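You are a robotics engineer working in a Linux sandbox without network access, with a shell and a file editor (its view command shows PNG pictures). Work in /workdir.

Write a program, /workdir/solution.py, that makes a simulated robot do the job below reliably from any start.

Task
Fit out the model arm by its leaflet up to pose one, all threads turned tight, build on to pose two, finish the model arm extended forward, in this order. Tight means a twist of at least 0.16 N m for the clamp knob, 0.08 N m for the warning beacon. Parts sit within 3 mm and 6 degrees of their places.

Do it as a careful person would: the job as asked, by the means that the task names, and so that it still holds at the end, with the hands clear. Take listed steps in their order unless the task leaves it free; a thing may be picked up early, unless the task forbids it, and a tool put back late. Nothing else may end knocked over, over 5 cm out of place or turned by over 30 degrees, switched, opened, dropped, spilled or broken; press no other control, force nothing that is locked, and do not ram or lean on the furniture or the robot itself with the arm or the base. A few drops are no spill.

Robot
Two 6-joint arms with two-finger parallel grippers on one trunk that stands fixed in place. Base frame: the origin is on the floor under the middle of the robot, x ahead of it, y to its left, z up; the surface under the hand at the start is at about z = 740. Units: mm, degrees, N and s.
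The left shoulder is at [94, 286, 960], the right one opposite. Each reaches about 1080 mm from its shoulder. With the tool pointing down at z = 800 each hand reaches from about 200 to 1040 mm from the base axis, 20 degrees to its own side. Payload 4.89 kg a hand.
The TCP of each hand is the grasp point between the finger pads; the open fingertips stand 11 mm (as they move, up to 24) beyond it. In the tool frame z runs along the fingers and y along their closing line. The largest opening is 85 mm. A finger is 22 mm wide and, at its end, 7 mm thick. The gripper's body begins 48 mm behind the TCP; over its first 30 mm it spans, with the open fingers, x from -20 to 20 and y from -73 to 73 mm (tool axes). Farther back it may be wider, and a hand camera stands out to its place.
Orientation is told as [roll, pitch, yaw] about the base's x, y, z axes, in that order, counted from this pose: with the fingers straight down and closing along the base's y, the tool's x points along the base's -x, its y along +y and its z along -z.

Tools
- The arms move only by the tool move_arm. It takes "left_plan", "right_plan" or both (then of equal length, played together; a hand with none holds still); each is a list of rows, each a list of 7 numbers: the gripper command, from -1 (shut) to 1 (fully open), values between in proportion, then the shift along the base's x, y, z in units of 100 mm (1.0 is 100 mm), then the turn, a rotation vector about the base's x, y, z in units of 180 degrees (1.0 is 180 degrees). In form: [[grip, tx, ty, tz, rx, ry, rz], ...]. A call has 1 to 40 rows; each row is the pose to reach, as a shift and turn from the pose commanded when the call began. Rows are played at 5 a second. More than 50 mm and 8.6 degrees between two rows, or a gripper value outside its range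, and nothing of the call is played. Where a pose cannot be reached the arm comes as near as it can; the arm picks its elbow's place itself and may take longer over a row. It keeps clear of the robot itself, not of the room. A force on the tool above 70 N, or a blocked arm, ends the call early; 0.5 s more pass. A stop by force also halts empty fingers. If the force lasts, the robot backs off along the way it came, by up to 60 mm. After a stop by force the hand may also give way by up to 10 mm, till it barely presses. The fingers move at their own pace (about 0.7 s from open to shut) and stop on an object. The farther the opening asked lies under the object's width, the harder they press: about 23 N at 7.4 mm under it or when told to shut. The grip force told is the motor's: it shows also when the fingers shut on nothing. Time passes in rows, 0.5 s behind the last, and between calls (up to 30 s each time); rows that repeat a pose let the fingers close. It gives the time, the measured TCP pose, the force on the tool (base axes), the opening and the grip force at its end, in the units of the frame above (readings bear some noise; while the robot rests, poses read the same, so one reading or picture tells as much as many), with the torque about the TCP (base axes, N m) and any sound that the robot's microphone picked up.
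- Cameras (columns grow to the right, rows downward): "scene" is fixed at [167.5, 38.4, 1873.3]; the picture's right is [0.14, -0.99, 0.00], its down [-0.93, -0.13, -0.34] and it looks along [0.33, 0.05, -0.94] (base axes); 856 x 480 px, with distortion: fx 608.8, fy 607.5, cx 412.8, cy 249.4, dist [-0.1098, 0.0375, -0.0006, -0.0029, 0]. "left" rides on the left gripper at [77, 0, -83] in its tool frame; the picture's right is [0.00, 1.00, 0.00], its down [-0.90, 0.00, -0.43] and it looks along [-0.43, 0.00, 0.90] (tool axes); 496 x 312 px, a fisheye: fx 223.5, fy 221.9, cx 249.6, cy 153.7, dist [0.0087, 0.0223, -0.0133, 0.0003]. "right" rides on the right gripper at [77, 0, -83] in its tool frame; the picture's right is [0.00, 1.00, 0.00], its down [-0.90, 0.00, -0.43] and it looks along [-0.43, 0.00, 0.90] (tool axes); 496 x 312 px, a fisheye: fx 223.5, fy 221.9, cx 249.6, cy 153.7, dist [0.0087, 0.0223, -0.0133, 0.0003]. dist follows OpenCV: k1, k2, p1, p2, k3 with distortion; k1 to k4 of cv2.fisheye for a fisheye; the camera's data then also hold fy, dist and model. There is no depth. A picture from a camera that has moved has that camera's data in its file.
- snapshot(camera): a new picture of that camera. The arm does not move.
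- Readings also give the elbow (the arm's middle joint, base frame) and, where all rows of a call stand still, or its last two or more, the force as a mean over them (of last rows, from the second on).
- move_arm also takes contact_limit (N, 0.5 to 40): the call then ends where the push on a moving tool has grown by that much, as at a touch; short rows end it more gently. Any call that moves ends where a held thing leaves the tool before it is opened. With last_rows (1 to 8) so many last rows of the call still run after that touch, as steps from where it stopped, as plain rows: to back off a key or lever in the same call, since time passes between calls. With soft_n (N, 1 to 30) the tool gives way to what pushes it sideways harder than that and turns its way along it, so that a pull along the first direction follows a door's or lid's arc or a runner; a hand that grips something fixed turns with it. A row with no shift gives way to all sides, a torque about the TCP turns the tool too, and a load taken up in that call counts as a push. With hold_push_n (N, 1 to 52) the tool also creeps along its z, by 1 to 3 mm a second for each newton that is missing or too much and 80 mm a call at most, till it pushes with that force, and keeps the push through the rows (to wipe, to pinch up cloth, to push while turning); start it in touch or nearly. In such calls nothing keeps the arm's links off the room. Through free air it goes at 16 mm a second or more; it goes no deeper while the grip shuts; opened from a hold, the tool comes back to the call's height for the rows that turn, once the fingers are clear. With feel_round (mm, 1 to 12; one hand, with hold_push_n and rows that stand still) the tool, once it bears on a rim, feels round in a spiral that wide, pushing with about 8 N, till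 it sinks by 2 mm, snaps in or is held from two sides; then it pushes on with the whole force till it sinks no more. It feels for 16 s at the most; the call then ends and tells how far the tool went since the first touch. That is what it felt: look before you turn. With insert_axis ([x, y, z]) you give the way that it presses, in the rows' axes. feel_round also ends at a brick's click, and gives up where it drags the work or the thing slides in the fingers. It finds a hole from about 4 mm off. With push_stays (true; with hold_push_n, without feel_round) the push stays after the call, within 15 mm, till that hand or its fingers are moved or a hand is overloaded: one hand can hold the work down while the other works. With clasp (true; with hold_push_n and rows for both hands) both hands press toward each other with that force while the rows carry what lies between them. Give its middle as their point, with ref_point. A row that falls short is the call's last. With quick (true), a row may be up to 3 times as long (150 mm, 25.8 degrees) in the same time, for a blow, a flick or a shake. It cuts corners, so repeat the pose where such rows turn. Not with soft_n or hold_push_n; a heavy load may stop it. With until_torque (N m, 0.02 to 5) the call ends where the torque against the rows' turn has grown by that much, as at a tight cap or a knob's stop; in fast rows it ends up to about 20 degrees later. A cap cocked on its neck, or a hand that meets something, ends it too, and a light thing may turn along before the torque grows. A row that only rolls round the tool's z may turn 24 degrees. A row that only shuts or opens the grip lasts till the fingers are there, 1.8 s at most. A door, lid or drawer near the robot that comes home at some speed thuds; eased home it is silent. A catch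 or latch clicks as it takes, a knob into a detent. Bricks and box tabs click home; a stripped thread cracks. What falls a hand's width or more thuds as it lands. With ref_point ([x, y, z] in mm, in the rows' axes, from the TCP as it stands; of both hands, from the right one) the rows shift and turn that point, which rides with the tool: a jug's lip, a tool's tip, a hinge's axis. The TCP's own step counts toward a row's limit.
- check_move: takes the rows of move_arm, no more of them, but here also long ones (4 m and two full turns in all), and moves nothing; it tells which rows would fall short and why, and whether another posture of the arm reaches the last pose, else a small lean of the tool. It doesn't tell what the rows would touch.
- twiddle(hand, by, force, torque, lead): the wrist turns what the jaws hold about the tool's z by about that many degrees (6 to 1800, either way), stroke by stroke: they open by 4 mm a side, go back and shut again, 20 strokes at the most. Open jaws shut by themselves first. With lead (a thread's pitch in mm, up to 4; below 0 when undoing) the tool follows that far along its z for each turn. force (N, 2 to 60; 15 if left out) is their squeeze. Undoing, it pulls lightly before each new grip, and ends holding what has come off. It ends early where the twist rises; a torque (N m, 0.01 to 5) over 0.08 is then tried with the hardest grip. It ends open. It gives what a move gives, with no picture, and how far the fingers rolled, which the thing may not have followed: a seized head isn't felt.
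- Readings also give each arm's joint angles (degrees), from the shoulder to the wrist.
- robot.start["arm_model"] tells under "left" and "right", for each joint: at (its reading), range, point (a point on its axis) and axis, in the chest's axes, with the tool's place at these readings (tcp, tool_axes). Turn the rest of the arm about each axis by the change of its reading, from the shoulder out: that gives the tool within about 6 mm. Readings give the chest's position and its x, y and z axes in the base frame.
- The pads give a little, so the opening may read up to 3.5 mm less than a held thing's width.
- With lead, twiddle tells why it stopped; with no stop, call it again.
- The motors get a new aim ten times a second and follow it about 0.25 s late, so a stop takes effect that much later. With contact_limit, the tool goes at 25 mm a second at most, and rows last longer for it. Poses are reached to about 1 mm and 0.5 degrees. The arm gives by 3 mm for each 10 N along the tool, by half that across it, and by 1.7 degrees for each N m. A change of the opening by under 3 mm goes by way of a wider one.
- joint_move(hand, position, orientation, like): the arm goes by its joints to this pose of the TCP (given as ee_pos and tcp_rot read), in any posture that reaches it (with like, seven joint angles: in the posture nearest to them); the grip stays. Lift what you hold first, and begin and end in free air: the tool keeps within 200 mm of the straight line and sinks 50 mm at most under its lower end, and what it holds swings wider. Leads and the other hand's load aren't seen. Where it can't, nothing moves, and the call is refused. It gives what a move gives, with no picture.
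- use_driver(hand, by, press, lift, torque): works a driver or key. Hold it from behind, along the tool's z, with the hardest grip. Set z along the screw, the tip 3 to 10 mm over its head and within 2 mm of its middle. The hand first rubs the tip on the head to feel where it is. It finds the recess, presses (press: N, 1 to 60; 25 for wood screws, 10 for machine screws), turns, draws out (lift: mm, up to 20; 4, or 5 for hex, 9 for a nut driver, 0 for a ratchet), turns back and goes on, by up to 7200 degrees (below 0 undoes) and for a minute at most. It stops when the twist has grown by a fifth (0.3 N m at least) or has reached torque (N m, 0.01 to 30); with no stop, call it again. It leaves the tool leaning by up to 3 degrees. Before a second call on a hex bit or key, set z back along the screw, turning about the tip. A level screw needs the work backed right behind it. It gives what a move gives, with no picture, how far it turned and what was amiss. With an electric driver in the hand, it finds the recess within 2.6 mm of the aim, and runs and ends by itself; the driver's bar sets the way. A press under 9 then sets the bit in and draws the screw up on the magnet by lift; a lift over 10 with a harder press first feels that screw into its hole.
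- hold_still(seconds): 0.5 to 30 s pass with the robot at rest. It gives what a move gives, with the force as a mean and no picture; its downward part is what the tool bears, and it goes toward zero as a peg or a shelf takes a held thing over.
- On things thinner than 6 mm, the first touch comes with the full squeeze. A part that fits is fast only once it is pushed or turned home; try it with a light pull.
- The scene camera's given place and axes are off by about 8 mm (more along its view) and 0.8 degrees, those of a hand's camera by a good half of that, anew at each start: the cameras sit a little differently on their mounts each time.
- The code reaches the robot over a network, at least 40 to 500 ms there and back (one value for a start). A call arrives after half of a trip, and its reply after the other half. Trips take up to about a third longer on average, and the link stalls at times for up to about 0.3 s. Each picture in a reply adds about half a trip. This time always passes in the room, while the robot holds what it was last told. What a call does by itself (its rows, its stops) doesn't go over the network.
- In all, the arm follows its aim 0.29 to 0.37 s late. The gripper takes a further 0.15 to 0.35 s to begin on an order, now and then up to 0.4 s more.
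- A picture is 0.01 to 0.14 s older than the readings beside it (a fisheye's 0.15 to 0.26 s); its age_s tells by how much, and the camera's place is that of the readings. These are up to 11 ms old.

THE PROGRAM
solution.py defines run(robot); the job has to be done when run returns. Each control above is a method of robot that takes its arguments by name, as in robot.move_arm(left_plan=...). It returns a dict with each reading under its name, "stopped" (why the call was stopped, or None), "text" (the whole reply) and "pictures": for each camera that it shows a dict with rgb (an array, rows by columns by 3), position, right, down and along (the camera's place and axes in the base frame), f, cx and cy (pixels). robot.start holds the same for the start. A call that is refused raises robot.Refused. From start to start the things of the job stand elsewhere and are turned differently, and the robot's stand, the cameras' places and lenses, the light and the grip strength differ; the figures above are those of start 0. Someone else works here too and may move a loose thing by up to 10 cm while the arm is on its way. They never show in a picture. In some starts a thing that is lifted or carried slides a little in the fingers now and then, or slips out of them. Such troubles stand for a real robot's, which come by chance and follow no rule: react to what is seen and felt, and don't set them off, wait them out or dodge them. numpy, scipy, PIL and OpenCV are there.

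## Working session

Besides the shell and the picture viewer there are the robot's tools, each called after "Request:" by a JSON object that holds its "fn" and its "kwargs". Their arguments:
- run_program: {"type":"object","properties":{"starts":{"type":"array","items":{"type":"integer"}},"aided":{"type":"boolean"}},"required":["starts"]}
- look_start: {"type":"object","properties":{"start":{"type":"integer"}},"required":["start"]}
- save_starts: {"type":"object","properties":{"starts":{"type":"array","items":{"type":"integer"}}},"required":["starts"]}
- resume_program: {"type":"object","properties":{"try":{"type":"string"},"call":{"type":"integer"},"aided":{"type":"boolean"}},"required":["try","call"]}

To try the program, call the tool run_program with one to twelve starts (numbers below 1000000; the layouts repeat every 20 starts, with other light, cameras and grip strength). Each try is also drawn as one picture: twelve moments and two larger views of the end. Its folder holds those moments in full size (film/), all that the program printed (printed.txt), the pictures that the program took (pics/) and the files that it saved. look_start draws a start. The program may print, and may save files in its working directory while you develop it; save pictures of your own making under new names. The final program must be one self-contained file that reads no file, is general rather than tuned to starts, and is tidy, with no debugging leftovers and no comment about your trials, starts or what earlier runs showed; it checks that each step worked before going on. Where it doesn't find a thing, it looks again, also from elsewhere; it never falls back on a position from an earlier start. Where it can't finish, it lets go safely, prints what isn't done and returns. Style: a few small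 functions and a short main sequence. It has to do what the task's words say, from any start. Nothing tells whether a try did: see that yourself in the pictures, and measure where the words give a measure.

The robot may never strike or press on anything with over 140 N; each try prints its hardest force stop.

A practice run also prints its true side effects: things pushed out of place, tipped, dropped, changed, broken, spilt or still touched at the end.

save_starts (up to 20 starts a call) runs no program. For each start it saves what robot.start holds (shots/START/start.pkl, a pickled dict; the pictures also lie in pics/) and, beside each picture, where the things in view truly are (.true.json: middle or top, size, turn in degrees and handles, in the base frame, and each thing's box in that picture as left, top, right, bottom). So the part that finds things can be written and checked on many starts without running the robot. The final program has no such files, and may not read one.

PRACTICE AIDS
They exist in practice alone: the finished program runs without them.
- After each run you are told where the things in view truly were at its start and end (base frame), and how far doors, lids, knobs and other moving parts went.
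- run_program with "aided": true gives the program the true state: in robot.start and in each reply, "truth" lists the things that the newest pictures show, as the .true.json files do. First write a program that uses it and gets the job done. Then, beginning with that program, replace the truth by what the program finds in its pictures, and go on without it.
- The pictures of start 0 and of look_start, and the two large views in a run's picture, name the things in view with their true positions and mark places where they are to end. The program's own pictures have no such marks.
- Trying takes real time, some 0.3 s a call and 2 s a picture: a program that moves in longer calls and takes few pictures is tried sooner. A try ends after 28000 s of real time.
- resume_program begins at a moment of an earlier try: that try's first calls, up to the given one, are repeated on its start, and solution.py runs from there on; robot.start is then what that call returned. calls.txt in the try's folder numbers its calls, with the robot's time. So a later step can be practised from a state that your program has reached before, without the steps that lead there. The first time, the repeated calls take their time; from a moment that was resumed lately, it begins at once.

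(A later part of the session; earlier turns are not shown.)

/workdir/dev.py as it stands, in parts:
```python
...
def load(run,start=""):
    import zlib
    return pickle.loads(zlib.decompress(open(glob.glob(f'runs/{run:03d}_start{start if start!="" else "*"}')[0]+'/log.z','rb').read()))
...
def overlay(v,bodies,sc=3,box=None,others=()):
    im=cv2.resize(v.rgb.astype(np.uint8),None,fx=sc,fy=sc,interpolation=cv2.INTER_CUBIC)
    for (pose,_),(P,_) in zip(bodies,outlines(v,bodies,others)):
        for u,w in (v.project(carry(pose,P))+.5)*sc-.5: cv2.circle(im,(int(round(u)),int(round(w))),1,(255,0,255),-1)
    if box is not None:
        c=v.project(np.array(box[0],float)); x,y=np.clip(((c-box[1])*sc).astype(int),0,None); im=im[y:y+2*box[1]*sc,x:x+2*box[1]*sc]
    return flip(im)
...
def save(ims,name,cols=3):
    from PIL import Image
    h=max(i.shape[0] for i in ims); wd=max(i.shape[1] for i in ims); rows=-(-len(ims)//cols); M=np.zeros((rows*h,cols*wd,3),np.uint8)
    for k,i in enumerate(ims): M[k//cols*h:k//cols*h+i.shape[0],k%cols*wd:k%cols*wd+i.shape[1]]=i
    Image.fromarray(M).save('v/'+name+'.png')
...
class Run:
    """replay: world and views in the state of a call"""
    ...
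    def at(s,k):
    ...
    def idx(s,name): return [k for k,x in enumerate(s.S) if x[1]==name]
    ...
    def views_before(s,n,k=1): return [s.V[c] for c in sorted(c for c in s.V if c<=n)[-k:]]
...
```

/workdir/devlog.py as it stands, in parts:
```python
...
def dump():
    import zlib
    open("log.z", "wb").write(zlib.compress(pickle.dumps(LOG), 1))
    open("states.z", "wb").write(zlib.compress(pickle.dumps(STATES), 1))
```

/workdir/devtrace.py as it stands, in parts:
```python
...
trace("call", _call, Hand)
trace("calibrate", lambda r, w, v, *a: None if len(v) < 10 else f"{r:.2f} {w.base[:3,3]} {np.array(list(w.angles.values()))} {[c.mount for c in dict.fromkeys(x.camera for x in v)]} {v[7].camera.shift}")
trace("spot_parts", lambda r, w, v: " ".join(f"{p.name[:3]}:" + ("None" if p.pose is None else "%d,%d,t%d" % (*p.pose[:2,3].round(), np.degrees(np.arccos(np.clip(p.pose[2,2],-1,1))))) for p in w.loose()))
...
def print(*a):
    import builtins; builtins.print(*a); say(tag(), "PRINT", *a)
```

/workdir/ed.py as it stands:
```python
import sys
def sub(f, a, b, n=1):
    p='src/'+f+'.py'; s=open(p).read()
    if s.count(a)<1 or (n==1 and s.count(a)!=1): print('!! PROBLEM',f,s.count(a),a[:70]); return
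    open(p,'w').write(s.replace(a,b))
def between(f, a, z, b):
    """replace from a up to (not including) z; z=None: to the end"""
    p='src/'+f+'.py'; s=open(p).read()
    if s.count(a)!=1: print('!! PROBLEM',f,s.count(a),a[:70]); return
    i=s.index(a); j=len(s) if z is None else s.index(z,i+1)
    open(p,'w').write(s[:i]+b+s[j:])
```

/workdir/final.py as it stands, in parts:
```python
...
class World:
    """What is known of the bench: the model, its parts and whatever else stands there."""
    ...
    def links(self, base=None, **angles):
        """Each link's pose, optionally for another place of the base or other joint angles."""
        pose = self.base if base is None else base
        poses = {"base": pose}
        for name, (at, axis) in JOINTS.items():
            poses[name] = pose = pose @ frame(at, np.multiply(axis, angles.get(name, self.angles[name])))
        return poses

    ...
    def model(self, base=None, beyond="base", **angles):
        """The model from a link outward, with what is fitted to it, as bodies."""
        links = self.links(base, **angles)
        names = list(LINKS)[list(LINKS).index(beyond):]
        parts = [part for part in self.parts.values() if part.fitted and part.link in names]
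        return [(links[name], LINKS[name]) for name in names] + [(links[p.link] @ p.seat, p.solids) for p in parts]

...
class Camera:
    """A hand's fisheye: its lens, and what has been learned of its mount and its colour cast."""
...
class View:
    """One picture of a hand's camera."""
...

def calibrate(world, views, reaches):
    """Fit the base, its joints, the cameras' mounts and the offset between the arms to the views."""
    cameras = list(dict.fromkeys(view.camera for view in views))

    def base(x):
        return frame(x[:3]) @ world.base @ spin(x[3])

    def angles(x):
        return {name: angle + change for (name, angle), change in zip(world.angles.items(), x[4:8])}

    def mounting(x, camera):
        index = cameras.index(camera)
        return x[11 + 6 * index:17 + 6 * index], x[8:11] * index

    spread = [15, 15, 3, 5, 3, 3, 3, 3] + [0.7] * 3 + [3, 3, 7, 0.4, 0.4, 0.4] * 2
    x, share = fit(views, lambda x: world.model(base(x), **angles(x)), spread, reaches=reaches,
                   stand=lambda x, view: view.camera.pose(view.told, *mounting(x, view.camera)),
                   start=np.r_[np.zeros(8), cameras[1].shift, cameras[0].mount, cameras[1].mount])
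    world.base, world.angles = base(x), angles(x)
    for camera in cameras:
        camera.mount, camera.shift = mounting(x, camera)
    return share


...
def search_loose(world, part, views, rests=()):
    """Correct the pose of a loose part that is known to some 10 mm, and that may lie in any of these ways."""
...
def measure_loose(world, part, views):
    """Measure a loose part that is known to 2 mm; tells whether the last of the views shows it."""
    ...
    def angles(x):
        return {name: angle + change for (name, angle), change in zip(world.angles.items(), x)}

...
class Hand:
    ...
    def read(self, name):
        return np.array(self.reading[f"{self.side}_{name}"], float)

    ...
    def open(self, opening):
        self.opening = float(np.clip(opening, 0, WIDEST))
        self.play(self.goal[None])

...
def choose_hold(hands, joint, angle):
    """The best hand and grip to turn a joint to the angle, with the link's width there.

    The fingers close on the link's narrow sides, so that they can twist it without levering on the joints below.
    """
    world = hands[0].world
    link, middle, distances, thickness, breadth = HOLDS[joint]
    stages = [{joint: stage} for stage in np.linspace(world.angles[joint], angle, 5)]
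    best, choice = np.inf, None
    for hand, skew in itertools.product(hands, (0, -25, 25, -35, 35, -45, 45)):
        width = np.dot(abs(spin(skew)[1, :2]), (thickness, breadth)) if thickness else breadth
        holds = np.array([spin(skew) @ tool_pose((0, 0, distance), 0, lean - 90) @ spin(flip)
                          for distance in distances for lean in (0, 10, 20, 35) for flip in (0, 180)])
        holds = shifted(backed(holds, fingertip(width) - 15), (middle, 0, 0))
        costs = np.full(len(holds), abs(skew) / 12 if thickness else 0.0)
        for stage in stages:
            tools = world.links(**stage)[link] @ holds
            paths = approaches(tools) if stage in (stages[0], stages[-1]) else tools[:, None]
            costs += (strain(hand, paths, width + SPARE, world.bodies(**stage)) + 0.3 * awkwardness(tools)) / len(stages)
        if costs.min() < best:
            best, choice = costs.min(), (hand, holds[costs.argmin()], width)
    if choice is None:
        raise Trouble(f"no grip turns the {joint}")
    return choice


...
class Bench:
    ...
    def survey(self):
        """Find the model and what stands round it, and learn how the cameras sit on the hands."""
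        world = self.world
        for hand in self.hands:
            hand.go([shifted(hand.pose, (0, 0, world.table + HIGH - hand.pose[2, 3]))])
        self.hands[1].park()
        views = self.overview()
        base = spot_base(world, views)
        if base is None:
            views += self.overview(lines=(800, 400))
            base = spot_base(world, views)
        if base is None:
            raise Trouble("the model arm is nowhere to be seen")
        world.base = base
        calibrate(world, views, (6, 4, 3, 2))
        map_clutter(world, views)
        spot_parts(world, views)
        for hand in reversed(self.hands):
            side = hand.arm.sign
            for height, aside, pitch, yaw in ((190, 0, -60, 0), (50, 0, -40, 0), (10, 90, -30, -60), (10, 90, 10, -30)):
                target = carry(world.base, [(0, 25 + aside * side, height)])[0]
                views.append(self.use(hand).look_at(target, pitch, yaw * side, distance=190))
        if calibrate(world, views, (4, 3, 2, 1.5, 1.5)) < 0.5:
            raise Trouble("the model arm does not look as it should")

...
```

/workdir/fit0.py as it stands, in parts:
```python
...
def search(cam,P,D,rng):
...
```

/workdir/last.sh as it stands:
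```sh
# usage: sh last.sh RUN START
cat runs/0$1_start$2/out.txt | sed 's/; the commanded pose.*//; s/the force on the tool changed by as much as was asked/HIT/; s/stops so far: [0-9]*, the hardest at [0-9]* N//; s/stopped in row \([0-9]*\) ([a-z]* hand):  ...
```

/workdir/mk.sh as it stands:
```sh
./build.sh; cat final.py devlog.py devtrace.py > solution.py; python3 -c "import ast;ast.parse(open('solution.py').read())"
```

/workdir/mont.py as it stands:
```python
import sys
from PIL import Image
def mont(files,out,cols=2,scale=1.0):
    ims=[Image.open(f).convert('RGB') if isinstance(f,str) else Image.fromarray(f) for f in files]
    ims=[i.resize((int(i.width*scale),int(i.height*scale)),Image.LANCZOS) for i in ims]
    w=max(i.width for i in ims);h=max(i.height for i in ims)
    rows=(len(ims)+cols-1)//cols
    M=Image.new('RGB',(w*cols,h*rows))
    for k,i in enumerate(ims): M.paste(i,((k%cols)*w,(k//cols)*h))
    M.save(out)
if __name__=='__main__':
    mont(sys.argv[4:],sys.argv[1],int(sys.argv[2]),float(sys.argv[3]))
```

```bash
cd /workdir; cat > t.py <<'E'
from ed import *
sub('d_tfit','def calibrate(world, views, reaches):','def calibrate(world, views, reaches, joint_spread):')
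sub('d_tfit','spread = [15, 15, 3, 5, 3, 3, 3, 3] + [0.7] * 3','spread = [15, 15, 3, 5] + [joint_spread] * 4 + [0.7] * 3')
sub('g_job','calibrate(world, views, (6, 4, 3, 2))','calibrate(world, views, (6, 4, 3, 2), joint_spread=0.01)')
sub('g_job','calibrate(world, views, (4, 3, 2, 1.5, 1.5)) < 0.5','calibrate(world, views, (4, 3, 2, 1.5, 1.5), joint_spread=1) < 0.5')
sub('f_plan','(0, -25, 25, -35, 35, -45, 45)):','(0, -10, 10) if joint == "waist" else (0, -25, 25, -35, 35, -45, 45)):')
sub('f_plan','''    The fingers close on the link's narrow sides, so that they can twist it without levering on the joints below.
''','''    The fingers close on the link's narrow sides, so that they can twist it without levering on the joints below.
    For the waist they must lie nearly flat on them, or they would slip round the link's corners.
''')
E
python3 t.py; sed -i 's/trace("calibrate", lambda r, w, v, \*a:/trace("calibrate", lambda r, w, v, *a, **k:/' devtrace.py; sh mk.sh
cat > mkdrops.py <<'E'
from dev import *
import re,sys
run=int(sys.argv[1]); D=[]
for d in sorted(glob.glob(f'runs/{run:03d}_start*')):
    s=int(d.split('start')[1]); R=Run(run,s); seen=set()
    rest=[(int(l.split()[0]),re.search(r'REST (.*) own',l).group(1)) for l in open(d+'/out.txt') if ' REST ' in l]
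    for n,name in rest:
        k=[k for k in R.idx('search_loose') if R.S[k][0]==n][0]
        w,st=R.at(k); p=w.parts[name]; V=R.views_before(n,2)
        T=[t for v in V[::-1] for t in v.truth if t['name'] in name]
        T.sort(key=lambda t:np.linalg.norm(t['centre']-p.place)); t=T[0]
        key=(name,tuple(np.round(np.array(t['centre'])/3)),t['tilt'])
        if key in seen: continue
        seen.add(key)
        for v in V: v.last=None
        D.append(pickle.loads(pickle.dumps(dict(run=run,s=s,n=n,name=name,t=t,st=st,apart=w.apart.astype(np.float16),V=[dict(rgb=v.rgb.astype(np.uint8),told=v.told,gap=v.gap,side=v.side,truth=v.truth) for v in V],pics={h:{k:x for k,x in R.L[0][2]['pictures'][h].items()} for h in('left','right')}))))
pickle.dump(D,open(f'drops{run}.pkl','wb')); print(len(D))
E
python3 mkdrops.py 19
cat >> dev.py <<'E'
def case(d):
    """world, part and views of a saved drop"""
    st=d['st']; w=World(740.0); w.base=st['base'].copy(); w.angles=dict(st['angles']); w.apart=d['apart'].astype(np.float32)
    for nm,x in st['parts'].items():
        for a,b in x.items(): setattr(w.parts[nm],a,copy.deepcopy(b))
    V=[]
    for x in d['V']:
        cam=_CAMS.get((d['run'],d['s'],x['side'])) or _CAMS.setdefault((d['run'],d['s'],x['side']),Camera(d['pics'][x['side']]))
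        for a,b in st['hands'][x['side']]['cam'].items(): setattr(cam,a,b)
        v=View(d['pics'][x['side']],cam,x['gap']); v.rgb=x['rgb'].astype(np.float32); v.told=x['told']; v.truth=x['truth']; V.append(v)
    return w,w.parts[d['name']],V
_CAMS={}
def crop(v,c,bodies=(),r=40,sc=3,text=''):
    im=overlay(v,list(bodies),sc=sc,box=(c,r))
    im=np.ascontiguousarray(im)
    if text: cv2.putText(im,text,(3,13),0,0.45,(0,0,0),3); cv2.putText(im,text,(3,13),0,0.45,(255,255,255),1)
    return im
E
cat > t.py <<'E'
from dev import *
from collections import Counter
D=pickle.load(open('drops19.pkl','rb'))
print(sorted(Counter((d['t']['name'],d['t']['tilt']) for d in D).items()))
ims=[];cnt=Counter()
for i,d in enumerate(D):
    key=(d['t']['name'],d['t']['tilt'])
    if d['t']['name'] in('clamp knob','white encoder','orange encoder') and cnt[key]<(3 if key[1]==90 else 2):
        cnt[key]+=1; w,p,V=case(d)
        ims.append((key,[crop(v,d['t']['centre'],r=32,text=f"{i} s{d['s']} {key[0][:5]} t{key[1]}") for v in V]))
save([im for _,x in sorted(ims,key=lambda a:a[0]) for im in x],'a',8)
E
python3 t.py
```

```text
131
[(('blue motor', 90), 12), (('clamp knob', 0), 10), (('clamp knob', 90), 8), (('clamp knob', 180), 3), (('force sensor', 0), 2), (('force sensor', 90), 6), (('green motor', 90), 7), (('model hand', 0), 4), (('model hand', 90), 6), (('model hand', 180), 1), (('orange encoder', 0), 5), (('orange encoder', 90), 3), (('orange encoder', 180), 1), (('red motor', 0), 5), (('red motor', 90), 6), (('red motor', 180), 1), (('stop button', 0), 1), (('stop button', 180), 7), (('warning beacon', 0), 8), (('warning beacon', 94), 2), (('white encoder', 0), 1), (('white encoder', 90), 23), (('white encoder', 180), 3), (('yellow motor', 90), 6)]Traceback (most recent call last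):
  File "/workdir/t.py", line 10, in <module>
    ims.append((key,[crop(v,d['t']['centre'],r=32,text=f"{i} s{d['s']} {key[0][:5]} t{key[1]}") for v in V]))
                     ~~~~^^^^^^^^^^^^^^^^^^^^^^^^^^^^^^^^^^^^^^^^^^^^^^^^^^^^^^^^^^^^^^^^^^^^^^
  File "/workdir/dev.py", line 105, in crop
    if text: cv2.putText(im,text,(3,13),0,0.45,(0,0,0),3); cv2.putText(im,text,(3,13),0,0.45,(255,255,255),1)
             ~~~~~~~~~~~^^^^^^^^^^^^^^^^^^^^^^^^^^^^^^^^^
cv2.error: OpenCV(4.12.0) :-1: error: (-5:Bad argument) in function 'putText'
> Overload resolution failed:
>  - Layout of the output array img is incompatible with cv::Mat
>  - Expected Ptr<cv::UMat> for argument 'img'
```

View /workdir/v/a.png

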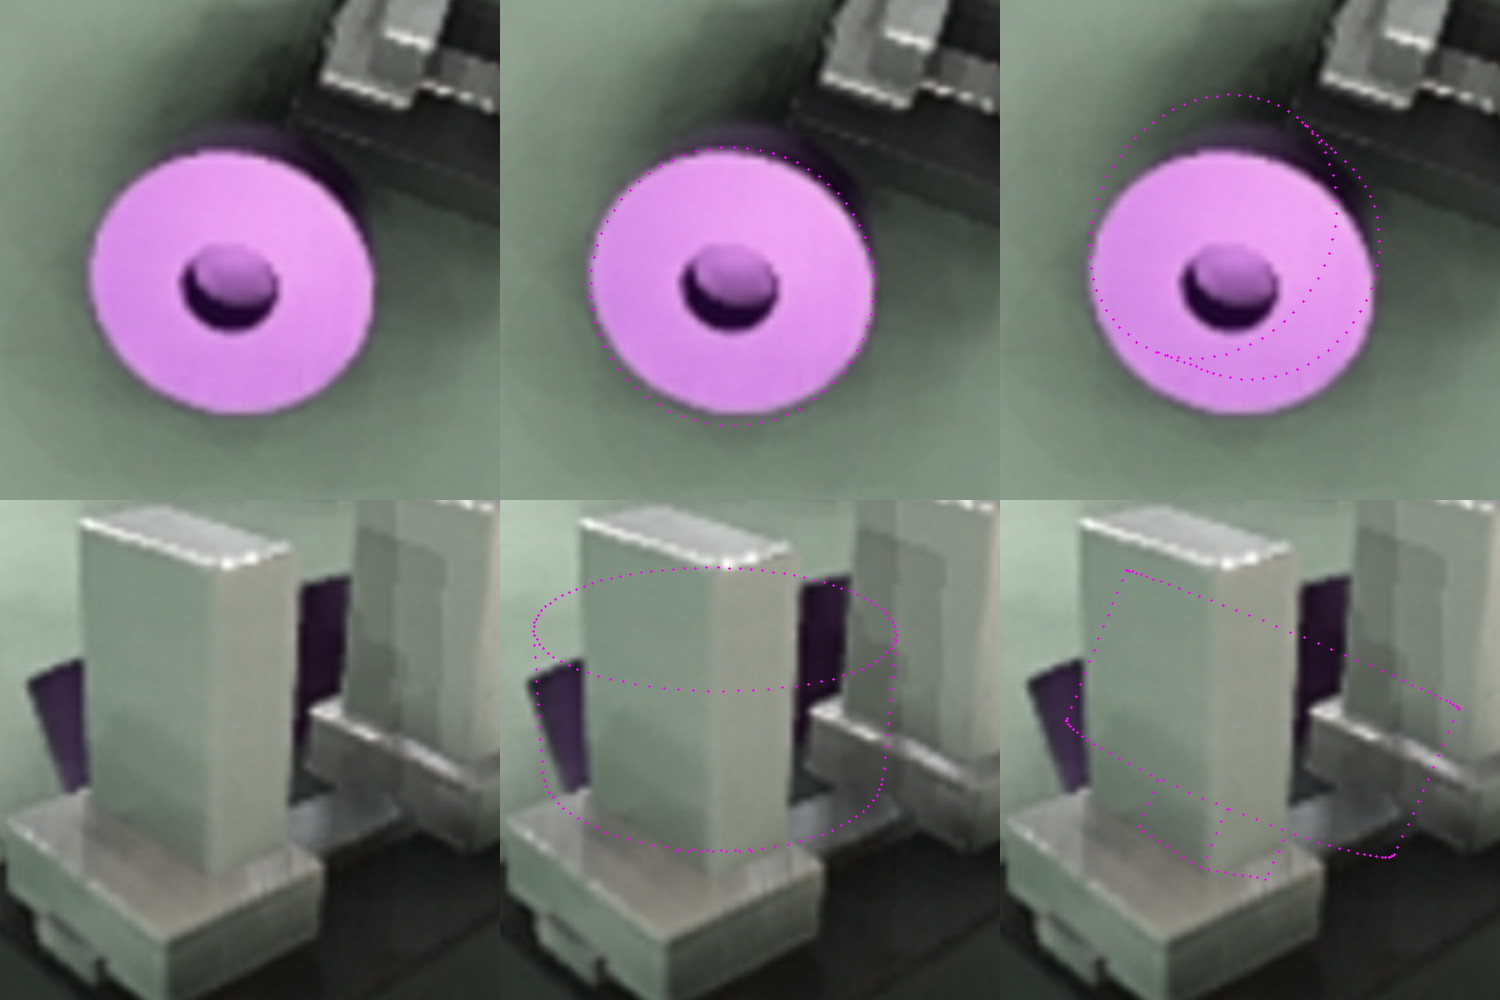

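```bash
cd /workdir; python3 - <<'E'
s=open('dev.py').read()
s=s.replace("    im=np.ascontiguousarray(im)\n","    im=np.ascontiguousarray(im).copy() if im.size else np.zeros((2*r*sc,2*r*sc,3),np.uint8)\n")
open('dev.py','w').write(s)
E
python3 t.py >/dev/null
```

```text
(no output)
```

View /workdir/v/a.png

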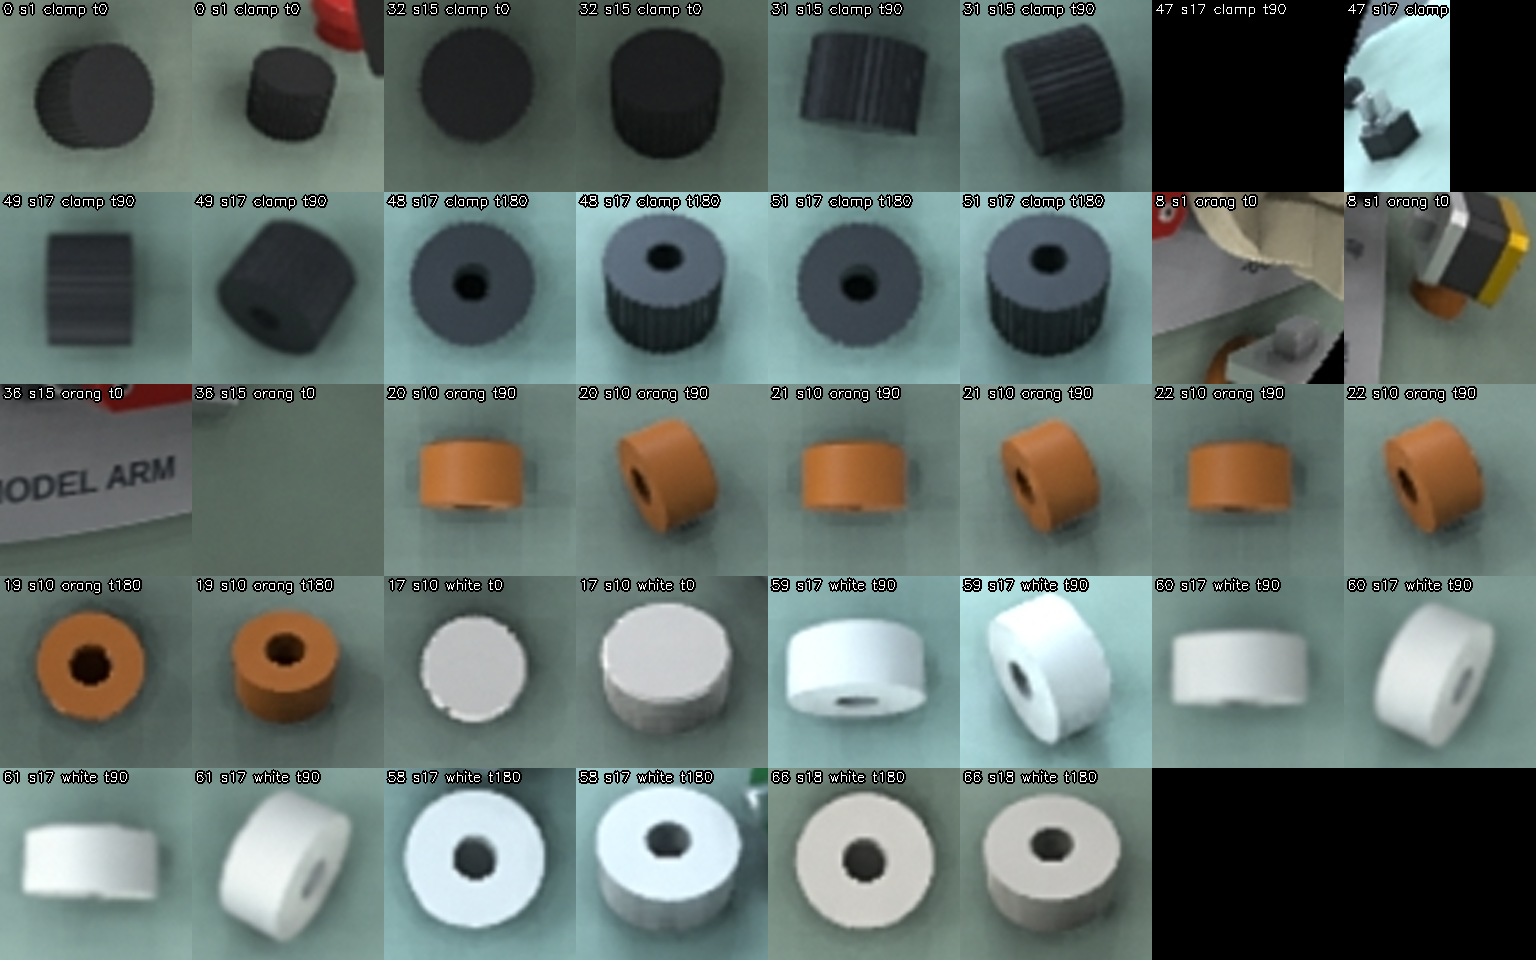

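```bash
cd /workdir; cat > t.py <<'E'
from dev import *
from collections import Counter
D=pickle.load(open('drops19.pkl','rb'))
ims=[];cnt=Counter()
for i,d in enumerate(D):
    key=(d['t']['name'],d['t']['tilt'])
    if d['t']['name'] in('red motor','model hand','force sensor','stop button') and key[1]>0 and cnt[key,d['s']]<(2 if key[0] in('model hand','red motor') else 1):
        cnt[key,d['s']]+=1; w,p,V=case(d); search_loose(w,p,V,p.rests); ok=measure_loose(w,p,V)
        ims.append((key,[crop(v,d['t']['centre'],[(p.pose,p.solids)],r=48,sc=2,text=f"{i} s{d['s']} {key[0][:5]} t{key[1]} {ok}") for v in V]))
save([im for _,x in sorted(ims,key=lambda a:a[0]) for im in x],'a',8)
E
python3 t.py
```

```text
(no output)
```

View /workdir/v/a.png

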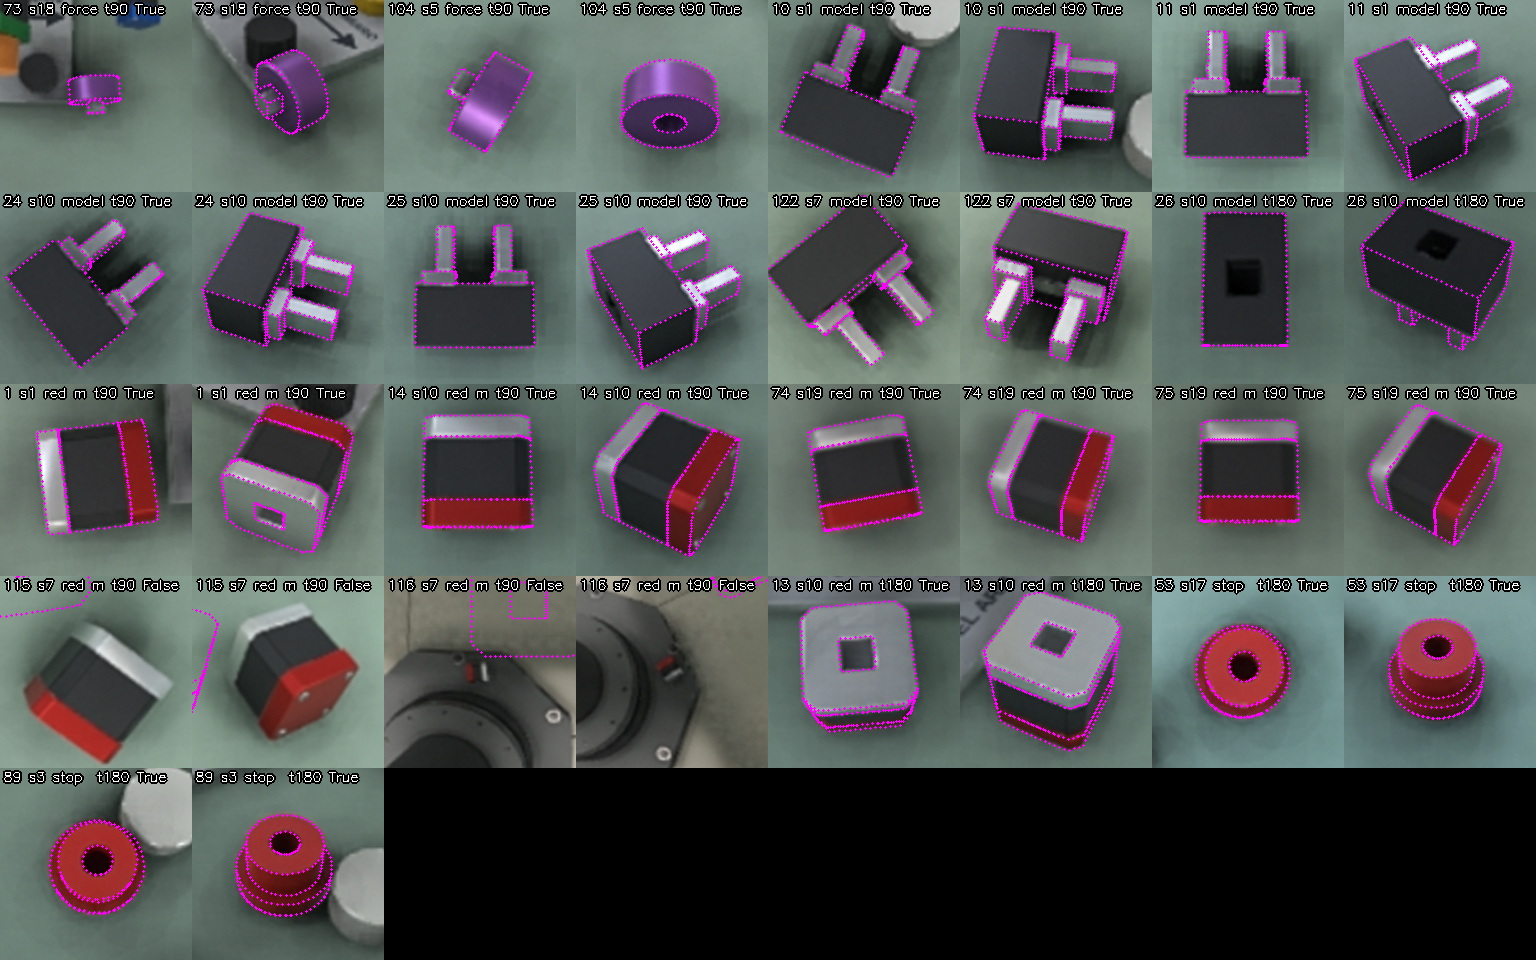

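```bash
cd /workdir; sh last.sh 19 1 | awk '$1>=1470 && $1<=1680' | grep -v "loose\|REST" | cut -c1-150 | head -42; echo;  sh last.sh 19 10 | awk '$1>=1225 && $1<=1370' | grep -v "loose\|REST" | cut -c1-150 | head -30; echo; sh last.sh 19 15 | awk '$1>=1085 && $1<=1230' | grep -v "loose\|REST" | cut -c1-150
```

```text
1474 3234 joints 0.87 [-0.2 61.4 59 0.3] true [-0.1 61.3 59.2 0.2]
1474 3234 seated blue motor 0.43 err [-0.4 -0.2 0.1] y-90 t90
1474 3234 choose_hold == wrist -30 right [0.7 -0.7 -0.17] [9.29 5.71 33.42]
1488 3270 joints 0.87 [-0.6 61.7 59.7 -34.3] true [-0.4 61.7 59.9 -32.8]
1498 3290 take == force sensor right [-0 40 -0] gap 36.2
1509 3310 seat 2 d [0.4 -0 0.1] 0.3
1512 3313 held [-0 -47 90] d [-0.1 0.3 0.2] 0.1 err [-0.4 -0.1 -0.1] y-86 t87 
1514 3320 r 4.5 rel [-0.1 -0.1 3.7] F [2.7 -1.8 -3.7] gap 36.2 
1515 3323 r 8 rel [-0.1 0.2 0.5] F [0.7 -7.2 -2.8] gap 36.2 heard: snap
1523 3337 joints 0.88 [-0.7 61.7 59.6 -34.9] true [-0.5 61.7 59.7 -33.9]
1523 3337 seated force sensor -0.23 err [-1.1 0.1 1.3] y-87 t87
1533 3359 take == model hand right [-0 45 -24] gap 42.0
1535 3362 DROP model hand at [684 -174 814]
1537 3366 PRINT Trying again: rehearsed drop.
1543 3374 joints 0.84 [-0.7 61.7 59.6 -34.8] true [-0.5 61.7 59.7 -33.9]
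1543 3374 seated model hand None err [31.6 66.1 79.8] y-127 t90
1570 3419 spot_parts yel:698,49,t90 whi:780,-242,t0 ora:None mod:730,-196,t90
1584 3483 take == model hand right [-0 20 -37] gap 42.0
1594 3498 seat 2 d [1.4 1 -0.2] 0.8
1597 3502 held [0 16 -90] d [-0.9 0.5 -0.6] -0.2 err [0.2 -0.4 -1] y180 t86 
1599 3508 r 4.5 rel [0.7 -0.3 9] F [0.2 -1.3 -1.3] gap 42.0 r9 HIT
1601 3513 r 4.5 rel [0.8 -0.5 8.6] F [0.3 -1 -1.1] gap 42.0 r11 HIT
1603 3517 r 4.5 rel [0.6 -0.2 8.8] F [0.6 -1.2 0] gap 42.0 r9 HIT
1605 3522 r 4.5 rel [1.6 0.9 8.9] F [0.4 -0.7 -0.3] gap 42.0 r12 HIT
1607 3526 r 4.5 rel [-1 1.6 8.6] F [0.2 -1.4 -0.5] gap 42.0 r10 HIT
1609 3531 r 4.5 rel [-1 -0.1 8.6] F [0 -1.1 -1.2] gap 42.0 r12 HIT
1611 3536 r 4.5 rel [-0.3 -0.5 8.4] F [-1 -0.8 -0.6] gap 42.0 r12 HIT
1613 3540 r 4.5 rel [0.4 -0.4 8.2] F [0.2 -1.9 -0.4] gap 42.0 r11 HIT
1615 3543 PRINT Trying again: the model hand does not go on.
1618 3549 held [0 20 -0] d [0.1 0.1 -0.1] -0.5 err [-0.2 0.4 -0.3] y-90 t90 
1620 3557 r 3 rel [-234.9 -65.7 -200.9] F [-0.3 0.4 0] gap 42.0 r9 HIT
1628 3570 joints 0.88 [-0.4 62.1 60.5 -34.7] true [-0.2 62.1 60.4 -33.5]
1641 3599 take == model hand right [-0 20 -0] gap 42.0
1651 3616 seat 2 d [1.4 1.4 0.1] 0.6
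1654 3620 held [-0 17 -90] d [-0.3 0.5 -0.2] 0.1 err [0.5 -1.1 0] y180 t87 
1656 3626 r 4.5 rel [0.6 0.7 8.5] F [0.3 -0.9 -0.4] gap 42.0 r10 HIT
1658 3631 r 4.5 rel [-0.3 -0.9 8.4] F [-0.5 -1.2 -1.1] gap 42.0 r11 HIT
1660 3635 r 4.5 rel [2.6 0.2 8.5] F [0.8 -1 -0.4] gap 42.0 r12 HIT
1662 3640 r 4.5 rel [1.7 1.3 8.1] F [0.6 -1.1 -1.2] gap 42.0 r11 HIT
1664 3645 r 4.5 rel [-0 2.3 8.4] F [-0.7 -0.8 -0.2] gap 42.0 r12 HIT
1666 3649 r 4.5 rel [-1.3 1.2 8.4] F [0.8 -1.4 -0.4] gap 42.0 r11 HIT
1668 3654 r 4.5 rel [-2.4 -0 8.1] F [-0.3 -0.3 -0.1] gap 42.0 r11 HIT

1225 2117 joints 0.89 [-0.1 64.5 58.6 -36.5] true [0 64.4 58.9 -31.4]
1225 2117 choose_hold == wrist -30 right [0.66 -0.66 -0.34] [9.55 5.45 34.8]
1238 2140 joints 0.89 [-0.1 64.9 58.7 -32.3] true [0 64.7 59.1 -28]
1248 2156 take == force sensor right [-0 50 -12] gap 36.3
1259 2171 seat 2 d [-0.2 -1.5 -0.1] 2.0
1262 2174 held [0 -43 90] d [-0 0.2 0.1] 0.1 err [-0.2 1.9 -0.1] y-89 t93 
1264 2179 r 4.5 rel [0.7 -0.9 6.1] F [0.7 -1.2 -0.6] gap 36.3 r13 HIT
1266 2183 r 8 rel [0.5 -0.7 -0.5] F [-0.7 -2.7 -1.3] gap 36.3 heard: snap
1274 2193 joints 0.88 [-0.1 64.8 58.9 -29.6] true [0 64.8 59.1 -29.1]
1274 2193 seated force sensor -0.39 err [-0.5 1 1.1] y-91 t95
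1284 2210 take == model hand right [-0 -40 16] gap 41.9
1286 2214 DROP model hand at [619 -173 813]
1288 2216 PRINT Trying again: rehearsed drop.
1294 2224 joints 0.83 [-0.1 64.8 58.9 -30.3] true [0 64.8 59.1 -29.1]
1294 2224 seated model hand None err [15.5 97.9 64] y40 t90
1321 2256 spot_parts ora:490,179,t90 mod:652,-220,t90
1335 2314 take == model hand right [0 15 -50] gap 41.9
1345 2325 seat 2 d [1.1 0.8 -0.8] 0.5
1348 2328 held [0 18 -90] d [-0.4 0.2 -0.4] -0.1 err [1.1 0.3 -0.6] y0 t93 
1350 2332 r 4.5 rel [-0.5 -0.1 9.2] F [0.5 -1.8 -1.3] gap 41.9 r9 HIT
1352 2336 r 4.5 rel [0.4 -0.8 9.3] F [0.6 -1.9 -0.9] gap 41.9 r11 HIT
1354 2340 r 4.5 rel [1.2 -0.1 9.1] F [0.1 -1.7 -0.7] gap 41.9 r11 HIT
1356 2344 r 4.5 rel [0.6 0.9 8.9] F [-0.8 -0.9 -0.6] gap 41.9 r12 HIT
1358 2348 r 4.5 rel [-0.5 1 9] F [-0.1 -1.4 -0.9] gap 41.9 r12 HIT
1360 2352 r 4.5 rel [-1.4 0.2 8.8] F [-0.1 -1.1 -1] gap 41.9 r12 HIT
1362 2356 r 4.5 rel [-0.4 -1.4 8.8] F [0.3 -1.2 0.3] gap 41.9 r11 HIT
1364 2360 r 4.5 rel [0.9 -1 8.7] F [0 -0.5 -0.6] gap 41.9 r11 HIT
1366 2362 PRINT Trying again: the model hand does not go on.
1369 2368 held [0 15 0] d [0 0.2 -0.1] 0.1 err [0.8 1.5 -0.4] y90 t91 

1086 2313 take == force sensor right [0 45 2] gap 36.0
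1096 2327 seat 2 d [-0.3 -0.7 -0.5] 0.3
1099 2330 held [0 -42 90] d [-0.6 0.1 -0.5] 0.1 err [1.3 0.4 -0.2] y0 t87 
1101 2337 r 4.5 rel [-0 -0.1 3.3] F [-0.3 -0.5 -0.8] gap 35.5 
1102 2339 r 8 rel [-0 -0.1 -0.1] F [-1.5 -5.6 -1.1] gap 35.5 heard: snap
1110 2351 joints 0.87 [-0 60.8 59.6 -34.4] true [0 60.8 59.7 -32.3]
1110 2351 seated force sensor 0.01 err [1.3 0.7 2.1] y0 t88
1123 2375 take == model hand right [-0 -40 2] gap 42.0
1133 2390 seat 2 d [0 -1.7 -0.3] 2.1
1136 2393 held [0 48 -90] d [-0 0.1 0.2] 0.2 err [1.4 -0.5 -0.4] y0 t88 
1138 2399 r 4.5 rel [-0.3 -0.4 7.9] F [-0.6 0.2 -2.1] gap 42.0 r9 HIT
1140 2403 r 4.5 rel [-0.2 0.1 8.2] F [-0.3 -1 -2.7] gap 42.0 r10 HIT
1142 2407 r 4.5 rel [0.9 -0.5 8.1] F [-1 -0.2 -1.3] gap 42.0 r11 HIT
1144 2412 r 4.5 rel [0.7 1.5 8.5] F [1.1 0 -1.4] gap 42.0 r12 HIT
1146 2416 r 4.5 rel [-0.3 1 8.6] F [0 -0.8 0] gap 42.0 r12 HIT
1148 2420 r 4.5 rel [-1.2 0.5 8.3] F [0.3 -1.4 -0.4] gap 42.0 r12 HIT
1150 2424 r 4.5 rel [-0.3 -1.8 7.6] F [-0.1 -1.2 -0.5] gap 42.0 r13 HIT
1152 2429 r 4.5 rel [0.8 -1.9 7.8] F [-0.4 -0.7 -0.5] gap 42.0 r11 HIT
1154 2431 PRINT Trying again: the model hand does not go on.
1158 2439 held [-0 -40 0] d [-0.1 -0 0.2] 0.4 err [2.2 0.3 0.4] y90 t1 
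1160 2447 r 3 rel [-234.2 -85.2 -201.3] F [0.3 0.5 0.6] gap 42.0 r9 HIT
1168 2458 joints 0.88 [-0 61.2 60.1 -33.7] true [0 61.1 60.2 -32.5]
1181 2483 take == model hand right [-0 -40 0] gap 41.9
1191 2498 seat 2 d [-0.2 -1 -0.5] 1.0
1194 2501 held [-0 49 -90] d [-0.1 0.1 -0] 0.3 err [1.6 -0.2 -0.3] y0 t89 
1196 2508 r 4.5 rel [0.1 -0.6 6.7] F [-0.1 1.8 -0.5] gap 41.9 r12 HIT
1199 2514 r 4.5 rel [0.4 -0.5 8.1] F [-0.7 -1 -1.8] gap 41.9 r14 HIT
1201 2519 r 4.5 rel [2.5 -1.2 8.8] F [-0.3 -1.2 0.2] gap 41.9 r11 HIT
1203 2523 r 4.5 rel [1.5 1.1 8.7] F [0.1 -0.5 -0.4] gap 41.9 r14 HIT
1205 2527 r 4.5 rel [-0.1 2.2 8.8] F [0.5 -0.1 -0.2] gap 41.9 r11 HIT
1207 2532 r 4.5 rel [-1.6 1.4 8.6] F [-0.2 -0.9 -1.1] gap 41.9 r11 HIT
1209 2536 r 4.5 rel [-2.4 0.2 8.6] F [-0.3 -1.3 -1.1] gap 41.9 r12 HIT
1211 2540 r 4.5 rel [-1.7 -1.7 8.6] F [-0.9 -0.5 0] gap 41.9 r12 HIT
1213 2545 r 4.5 rel [0.2 -2.9 5.7] F [-0.1 0.3 -1.5] gap 41.9 r15 HIT
1215 2550 r 8 rel [0.3 -2.5 0.6] F [-1.4 -9.4 -0.5] gap 41.9 heard: snap
1223 2562 joints 0.87 [-0 61.7 60.9 -34.3] true [0 61.6 61.1 -34]
1223 2562 seated model hand -0.08 err [1.5 0.6 1.3] y0 t89
1224 2567 end cpu 724.380582047
```

```bash
cd /workdir; cat > mkseats.py <<'E'
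from dev import *
import re,sys
D=[]
for d in sorted(glob.glob('runs/01[789]_start*')+glob.glob('runs/02*_start*')):
    run=int(d[5:8]); s=int(d.split('start')[1])
    if run<18: continue
    R=Run(run,s); cnt={}
    for k in R.idx('check_held'):
        w,st=R.at(k); h=st['hands'][st['cur']]; name=h['held']; n=R.S[k][0]
        if R.S[k-1][1]!='sight_seat' or w.parts[name].link not in('wrist',): continue
        cnt[name]=cnt.get(name,0)+1
        if cnt[name]>2: continue
        V=[R.V[c] for c in sorted(R.V) if R.S[k-1][0]<c<=n+2]
        V0=R.views_before(R.S[k-1][0],8)
        D.append(pickle.loads(pickle.dumps(dict(run=run,s=s,n=n,name=name,st=st,apart=np.full((1,1),1000.),grip=h['grip'],V=[dict(rgb=v.rgb.astype(np.uint8),told=v.told,gap=v.gap,side=v.side,truth=v.truth) for v in V],pics={h:dict(R.L[0][2]['pictures'][h]) for h in('left','right')}))))
pickle.dump(D,open('seats.pkl','wb')); print(len(D))
E
python3 mkseats.py; cat >> dev.py <<'E'
def true_angles(v):
    d={t["name"].split()[-1]:t["now"] for t in v.truth if "now" in t and "model" in t["name"]}
    return dict(waist=d.get("turret",np.nan)-30,**{j:d.get(j,np.nan) for j in("shoulder","elbow","wrist")})
E
cat > t.py <<'E'
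from dev import *
D=pickle.load(open('seats.pkl','rb'))
ims=[]
for key in((19,15,'model hand'),(19,10,'model hand'),(18,1,'force sensor')):
    d=[d for d in D if (d['run'],d['s'],d['name'])==key][0]
    w,p,V=case(d); ta=true_angles(V[0]); print(len(V),w.angles,ta)
    w.angles.update({k:x for k,x in ta.items() if x==x})
    for v in V:
        ims.append(crop(v,w.links()['wrist'][:3,3]+(15,-25,0),w.model(),r=62,sc=4,text=f"{key}"))
save(ims,'a',3)
E
python3 t.py
```

```text
35
3 {'waist': np.float64(-0.047939446715210166), 'shoulder': np.float64(60.80549370865083), 'elbow': np.float64(59.62602162843254), 'wrist': np.float64(-34.38842660406672)} {'waist': nan, 'shoulder': 60.8, 'elbow': 59.7, 'wrist': -32.3}
3 {'waist': np.float64(-0.13402649662701846), 'shoulder': np.float64(64.83671124679785), 'elbow': np.float64(58.900944441466905), 'wrist': np.float64(-30.322427358063237)} {'waist': nan, 'shoulder': 64.8, 'elbow': 59.1, 'wrist': -29.1}
3 {'waist': np.float64(-0.4228525697059164), 'shoulder': np.float64(61.8478712048629), 'elbow': np.float64(58.43114024494437), 'wrist': np.float64(-35.870101800040985)} {'waist': nan, 'shoulder': 61.9, 'elbow': 58.8, 'wrist': -32.7}
```

View /workdir/v/a.png

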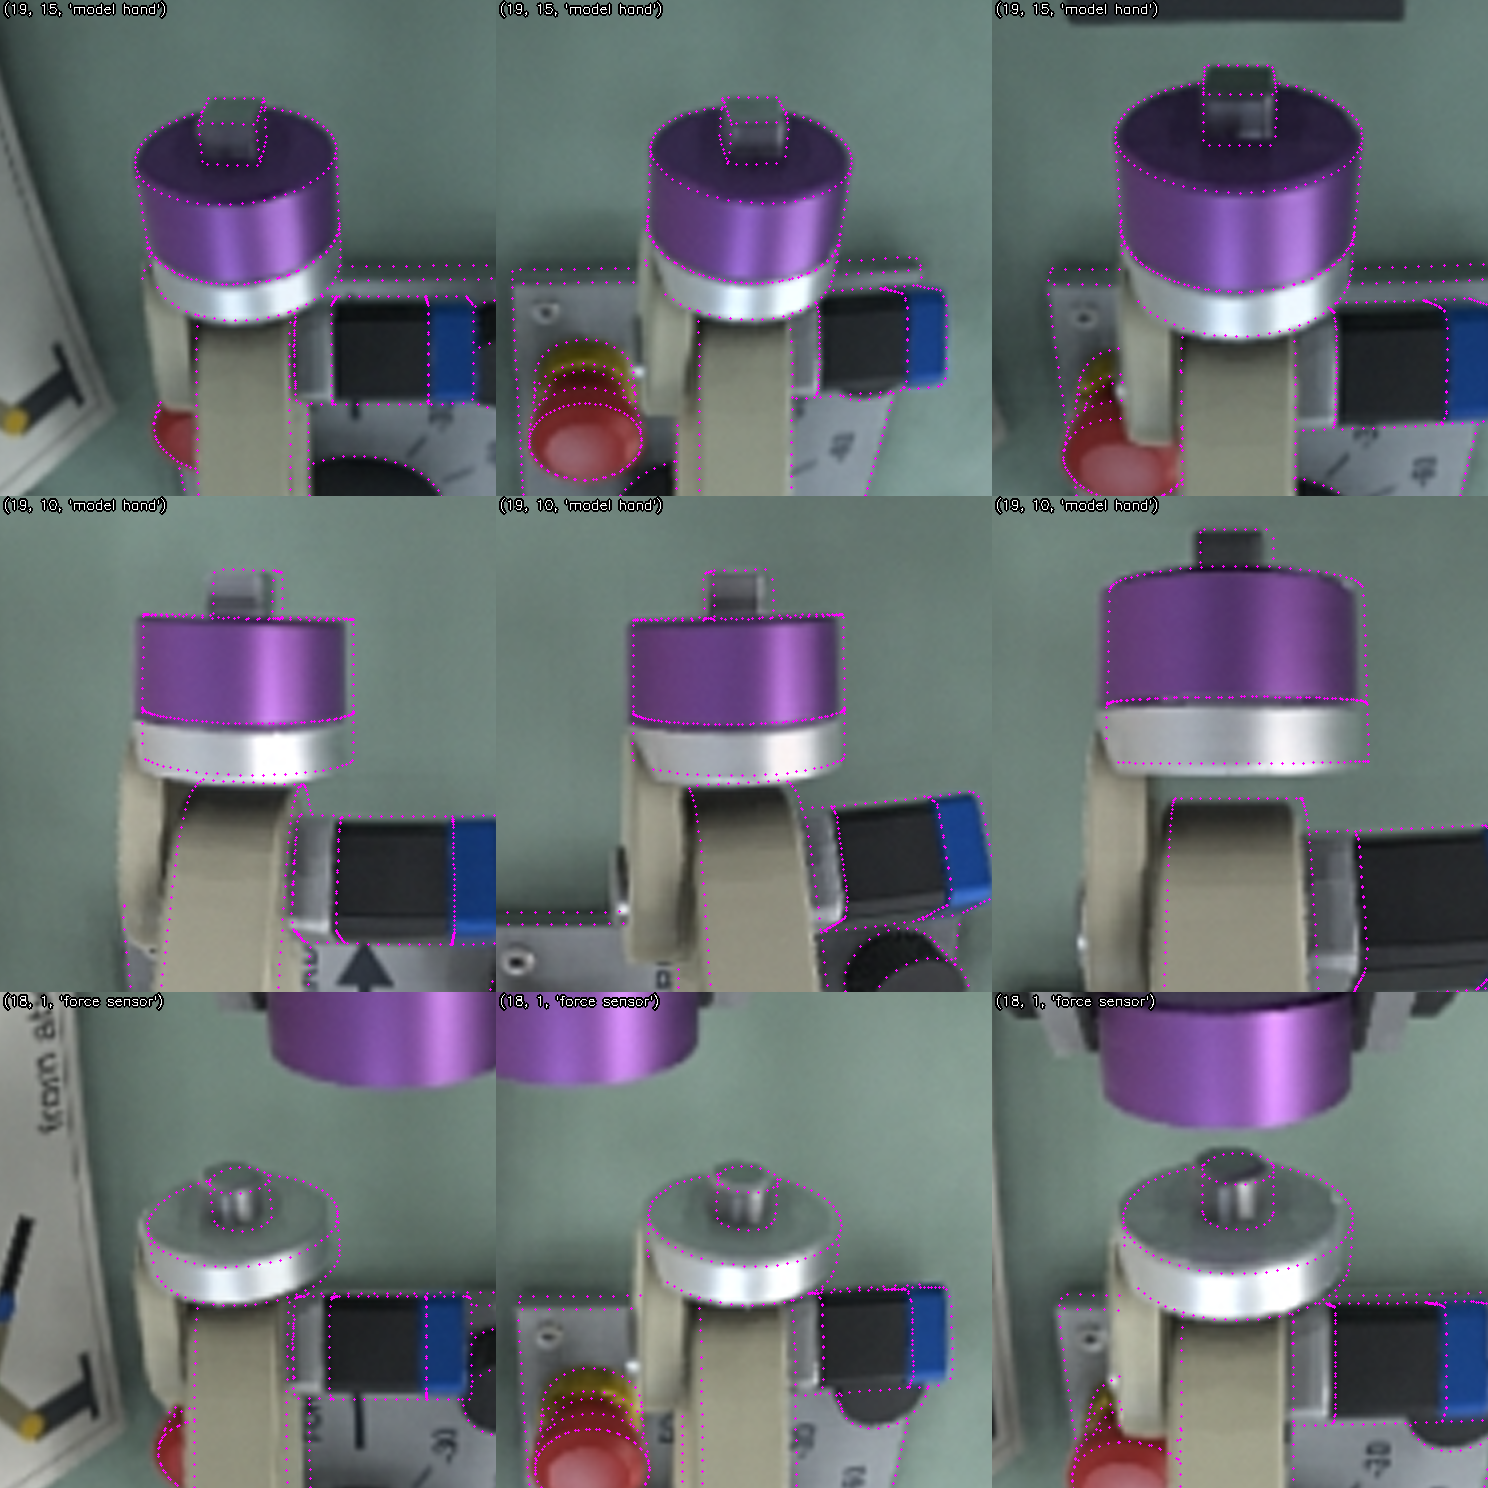

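```bash
cd /workdir; cat > mkjoints.py <<'E'
from dev import *
D=[]
for d in sorted(glob.glob('runs/01[89]_start*')+glob.glob('runs/02*_start*')):
    run=int(d[5:8]); s=int(d.split('start')[1])
    R=Run(run,s); cnt={}
    for k in R.idx('measure_joints'):
        w,st=R.at(k); n=R.S[k][0]; V=R.views_before(n,2)
        key=(tuple(p.fitted for p in w.parts.values()),tuple(round(a/30) for a in w.angles.values()))
        if key in cnt or R.S[k-1][1] not in('turn_joint','check_held'): continue
        cnt[key]=1
        D.append(pickle.loads(pickle.dumps(dict(run=run,s=s,n=n,name='force sensor',st=st,apart=np.full((1,1),1000.),after=R.S[k-1][1],V=[dict(rgb=v.rgb.astype(np.uint8),told=v.told,gap=v.gap,side=v.side,truth=v.truth) for v in V],pics={h:dict(R.L[0][2]['pictures'][h]) for h in('left','right')}))))
pickle.dump([d for d in D if d['after']=='turn_joint' or d['st']['angles']['elbow']>40],open('joints.pkl','wb')); print(len(D))
E
python3 mkjoints.py; cat > t.py <<'E'
from dev import *
D=pickle.load(open('joints.pkl','rb'))
ims=[]
for key in((19,10,1225),(18,1,535),(19,15,1110)):
    d=[d for d in D if (d['run'],d['s'],d['n'])==key][0]
    w,p,V=case(d); ta={k:x for v in V for k,x in true_angles(v).items() if x==x}; print(len(V),np.array(list(w.angles.values())),ta)
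    w.angles.update(ta)
    for v in V:
        ims.append(crop(v,w.links()['wrist'][:3,3]+(15,-20,0),w.model(),r=48,sc=5,text=f"{key}"))
save(ims[::2]+ims[1::2],'a',3)
E
python3 t.py
```

```text
281
2 [ -0.05  64.07  57.99 -31.48] {'waist': 0.0, 'shoulder': 64.4, 'elbow': 58.9, 'wrist': -31.4}
2 [ -0.05  61.29  58.17 -31.39] {'waist': -0.3000000000000007, 'shoulder': 61.9, 'elbow': 58.8, 'wrist': -32.7}
2 [ -0.    60.87  59.41 -33.33] {'shoulder': 60.8, 'elbow': 59.7, 'wrist': -32.3, 'waist': 0.0}
```

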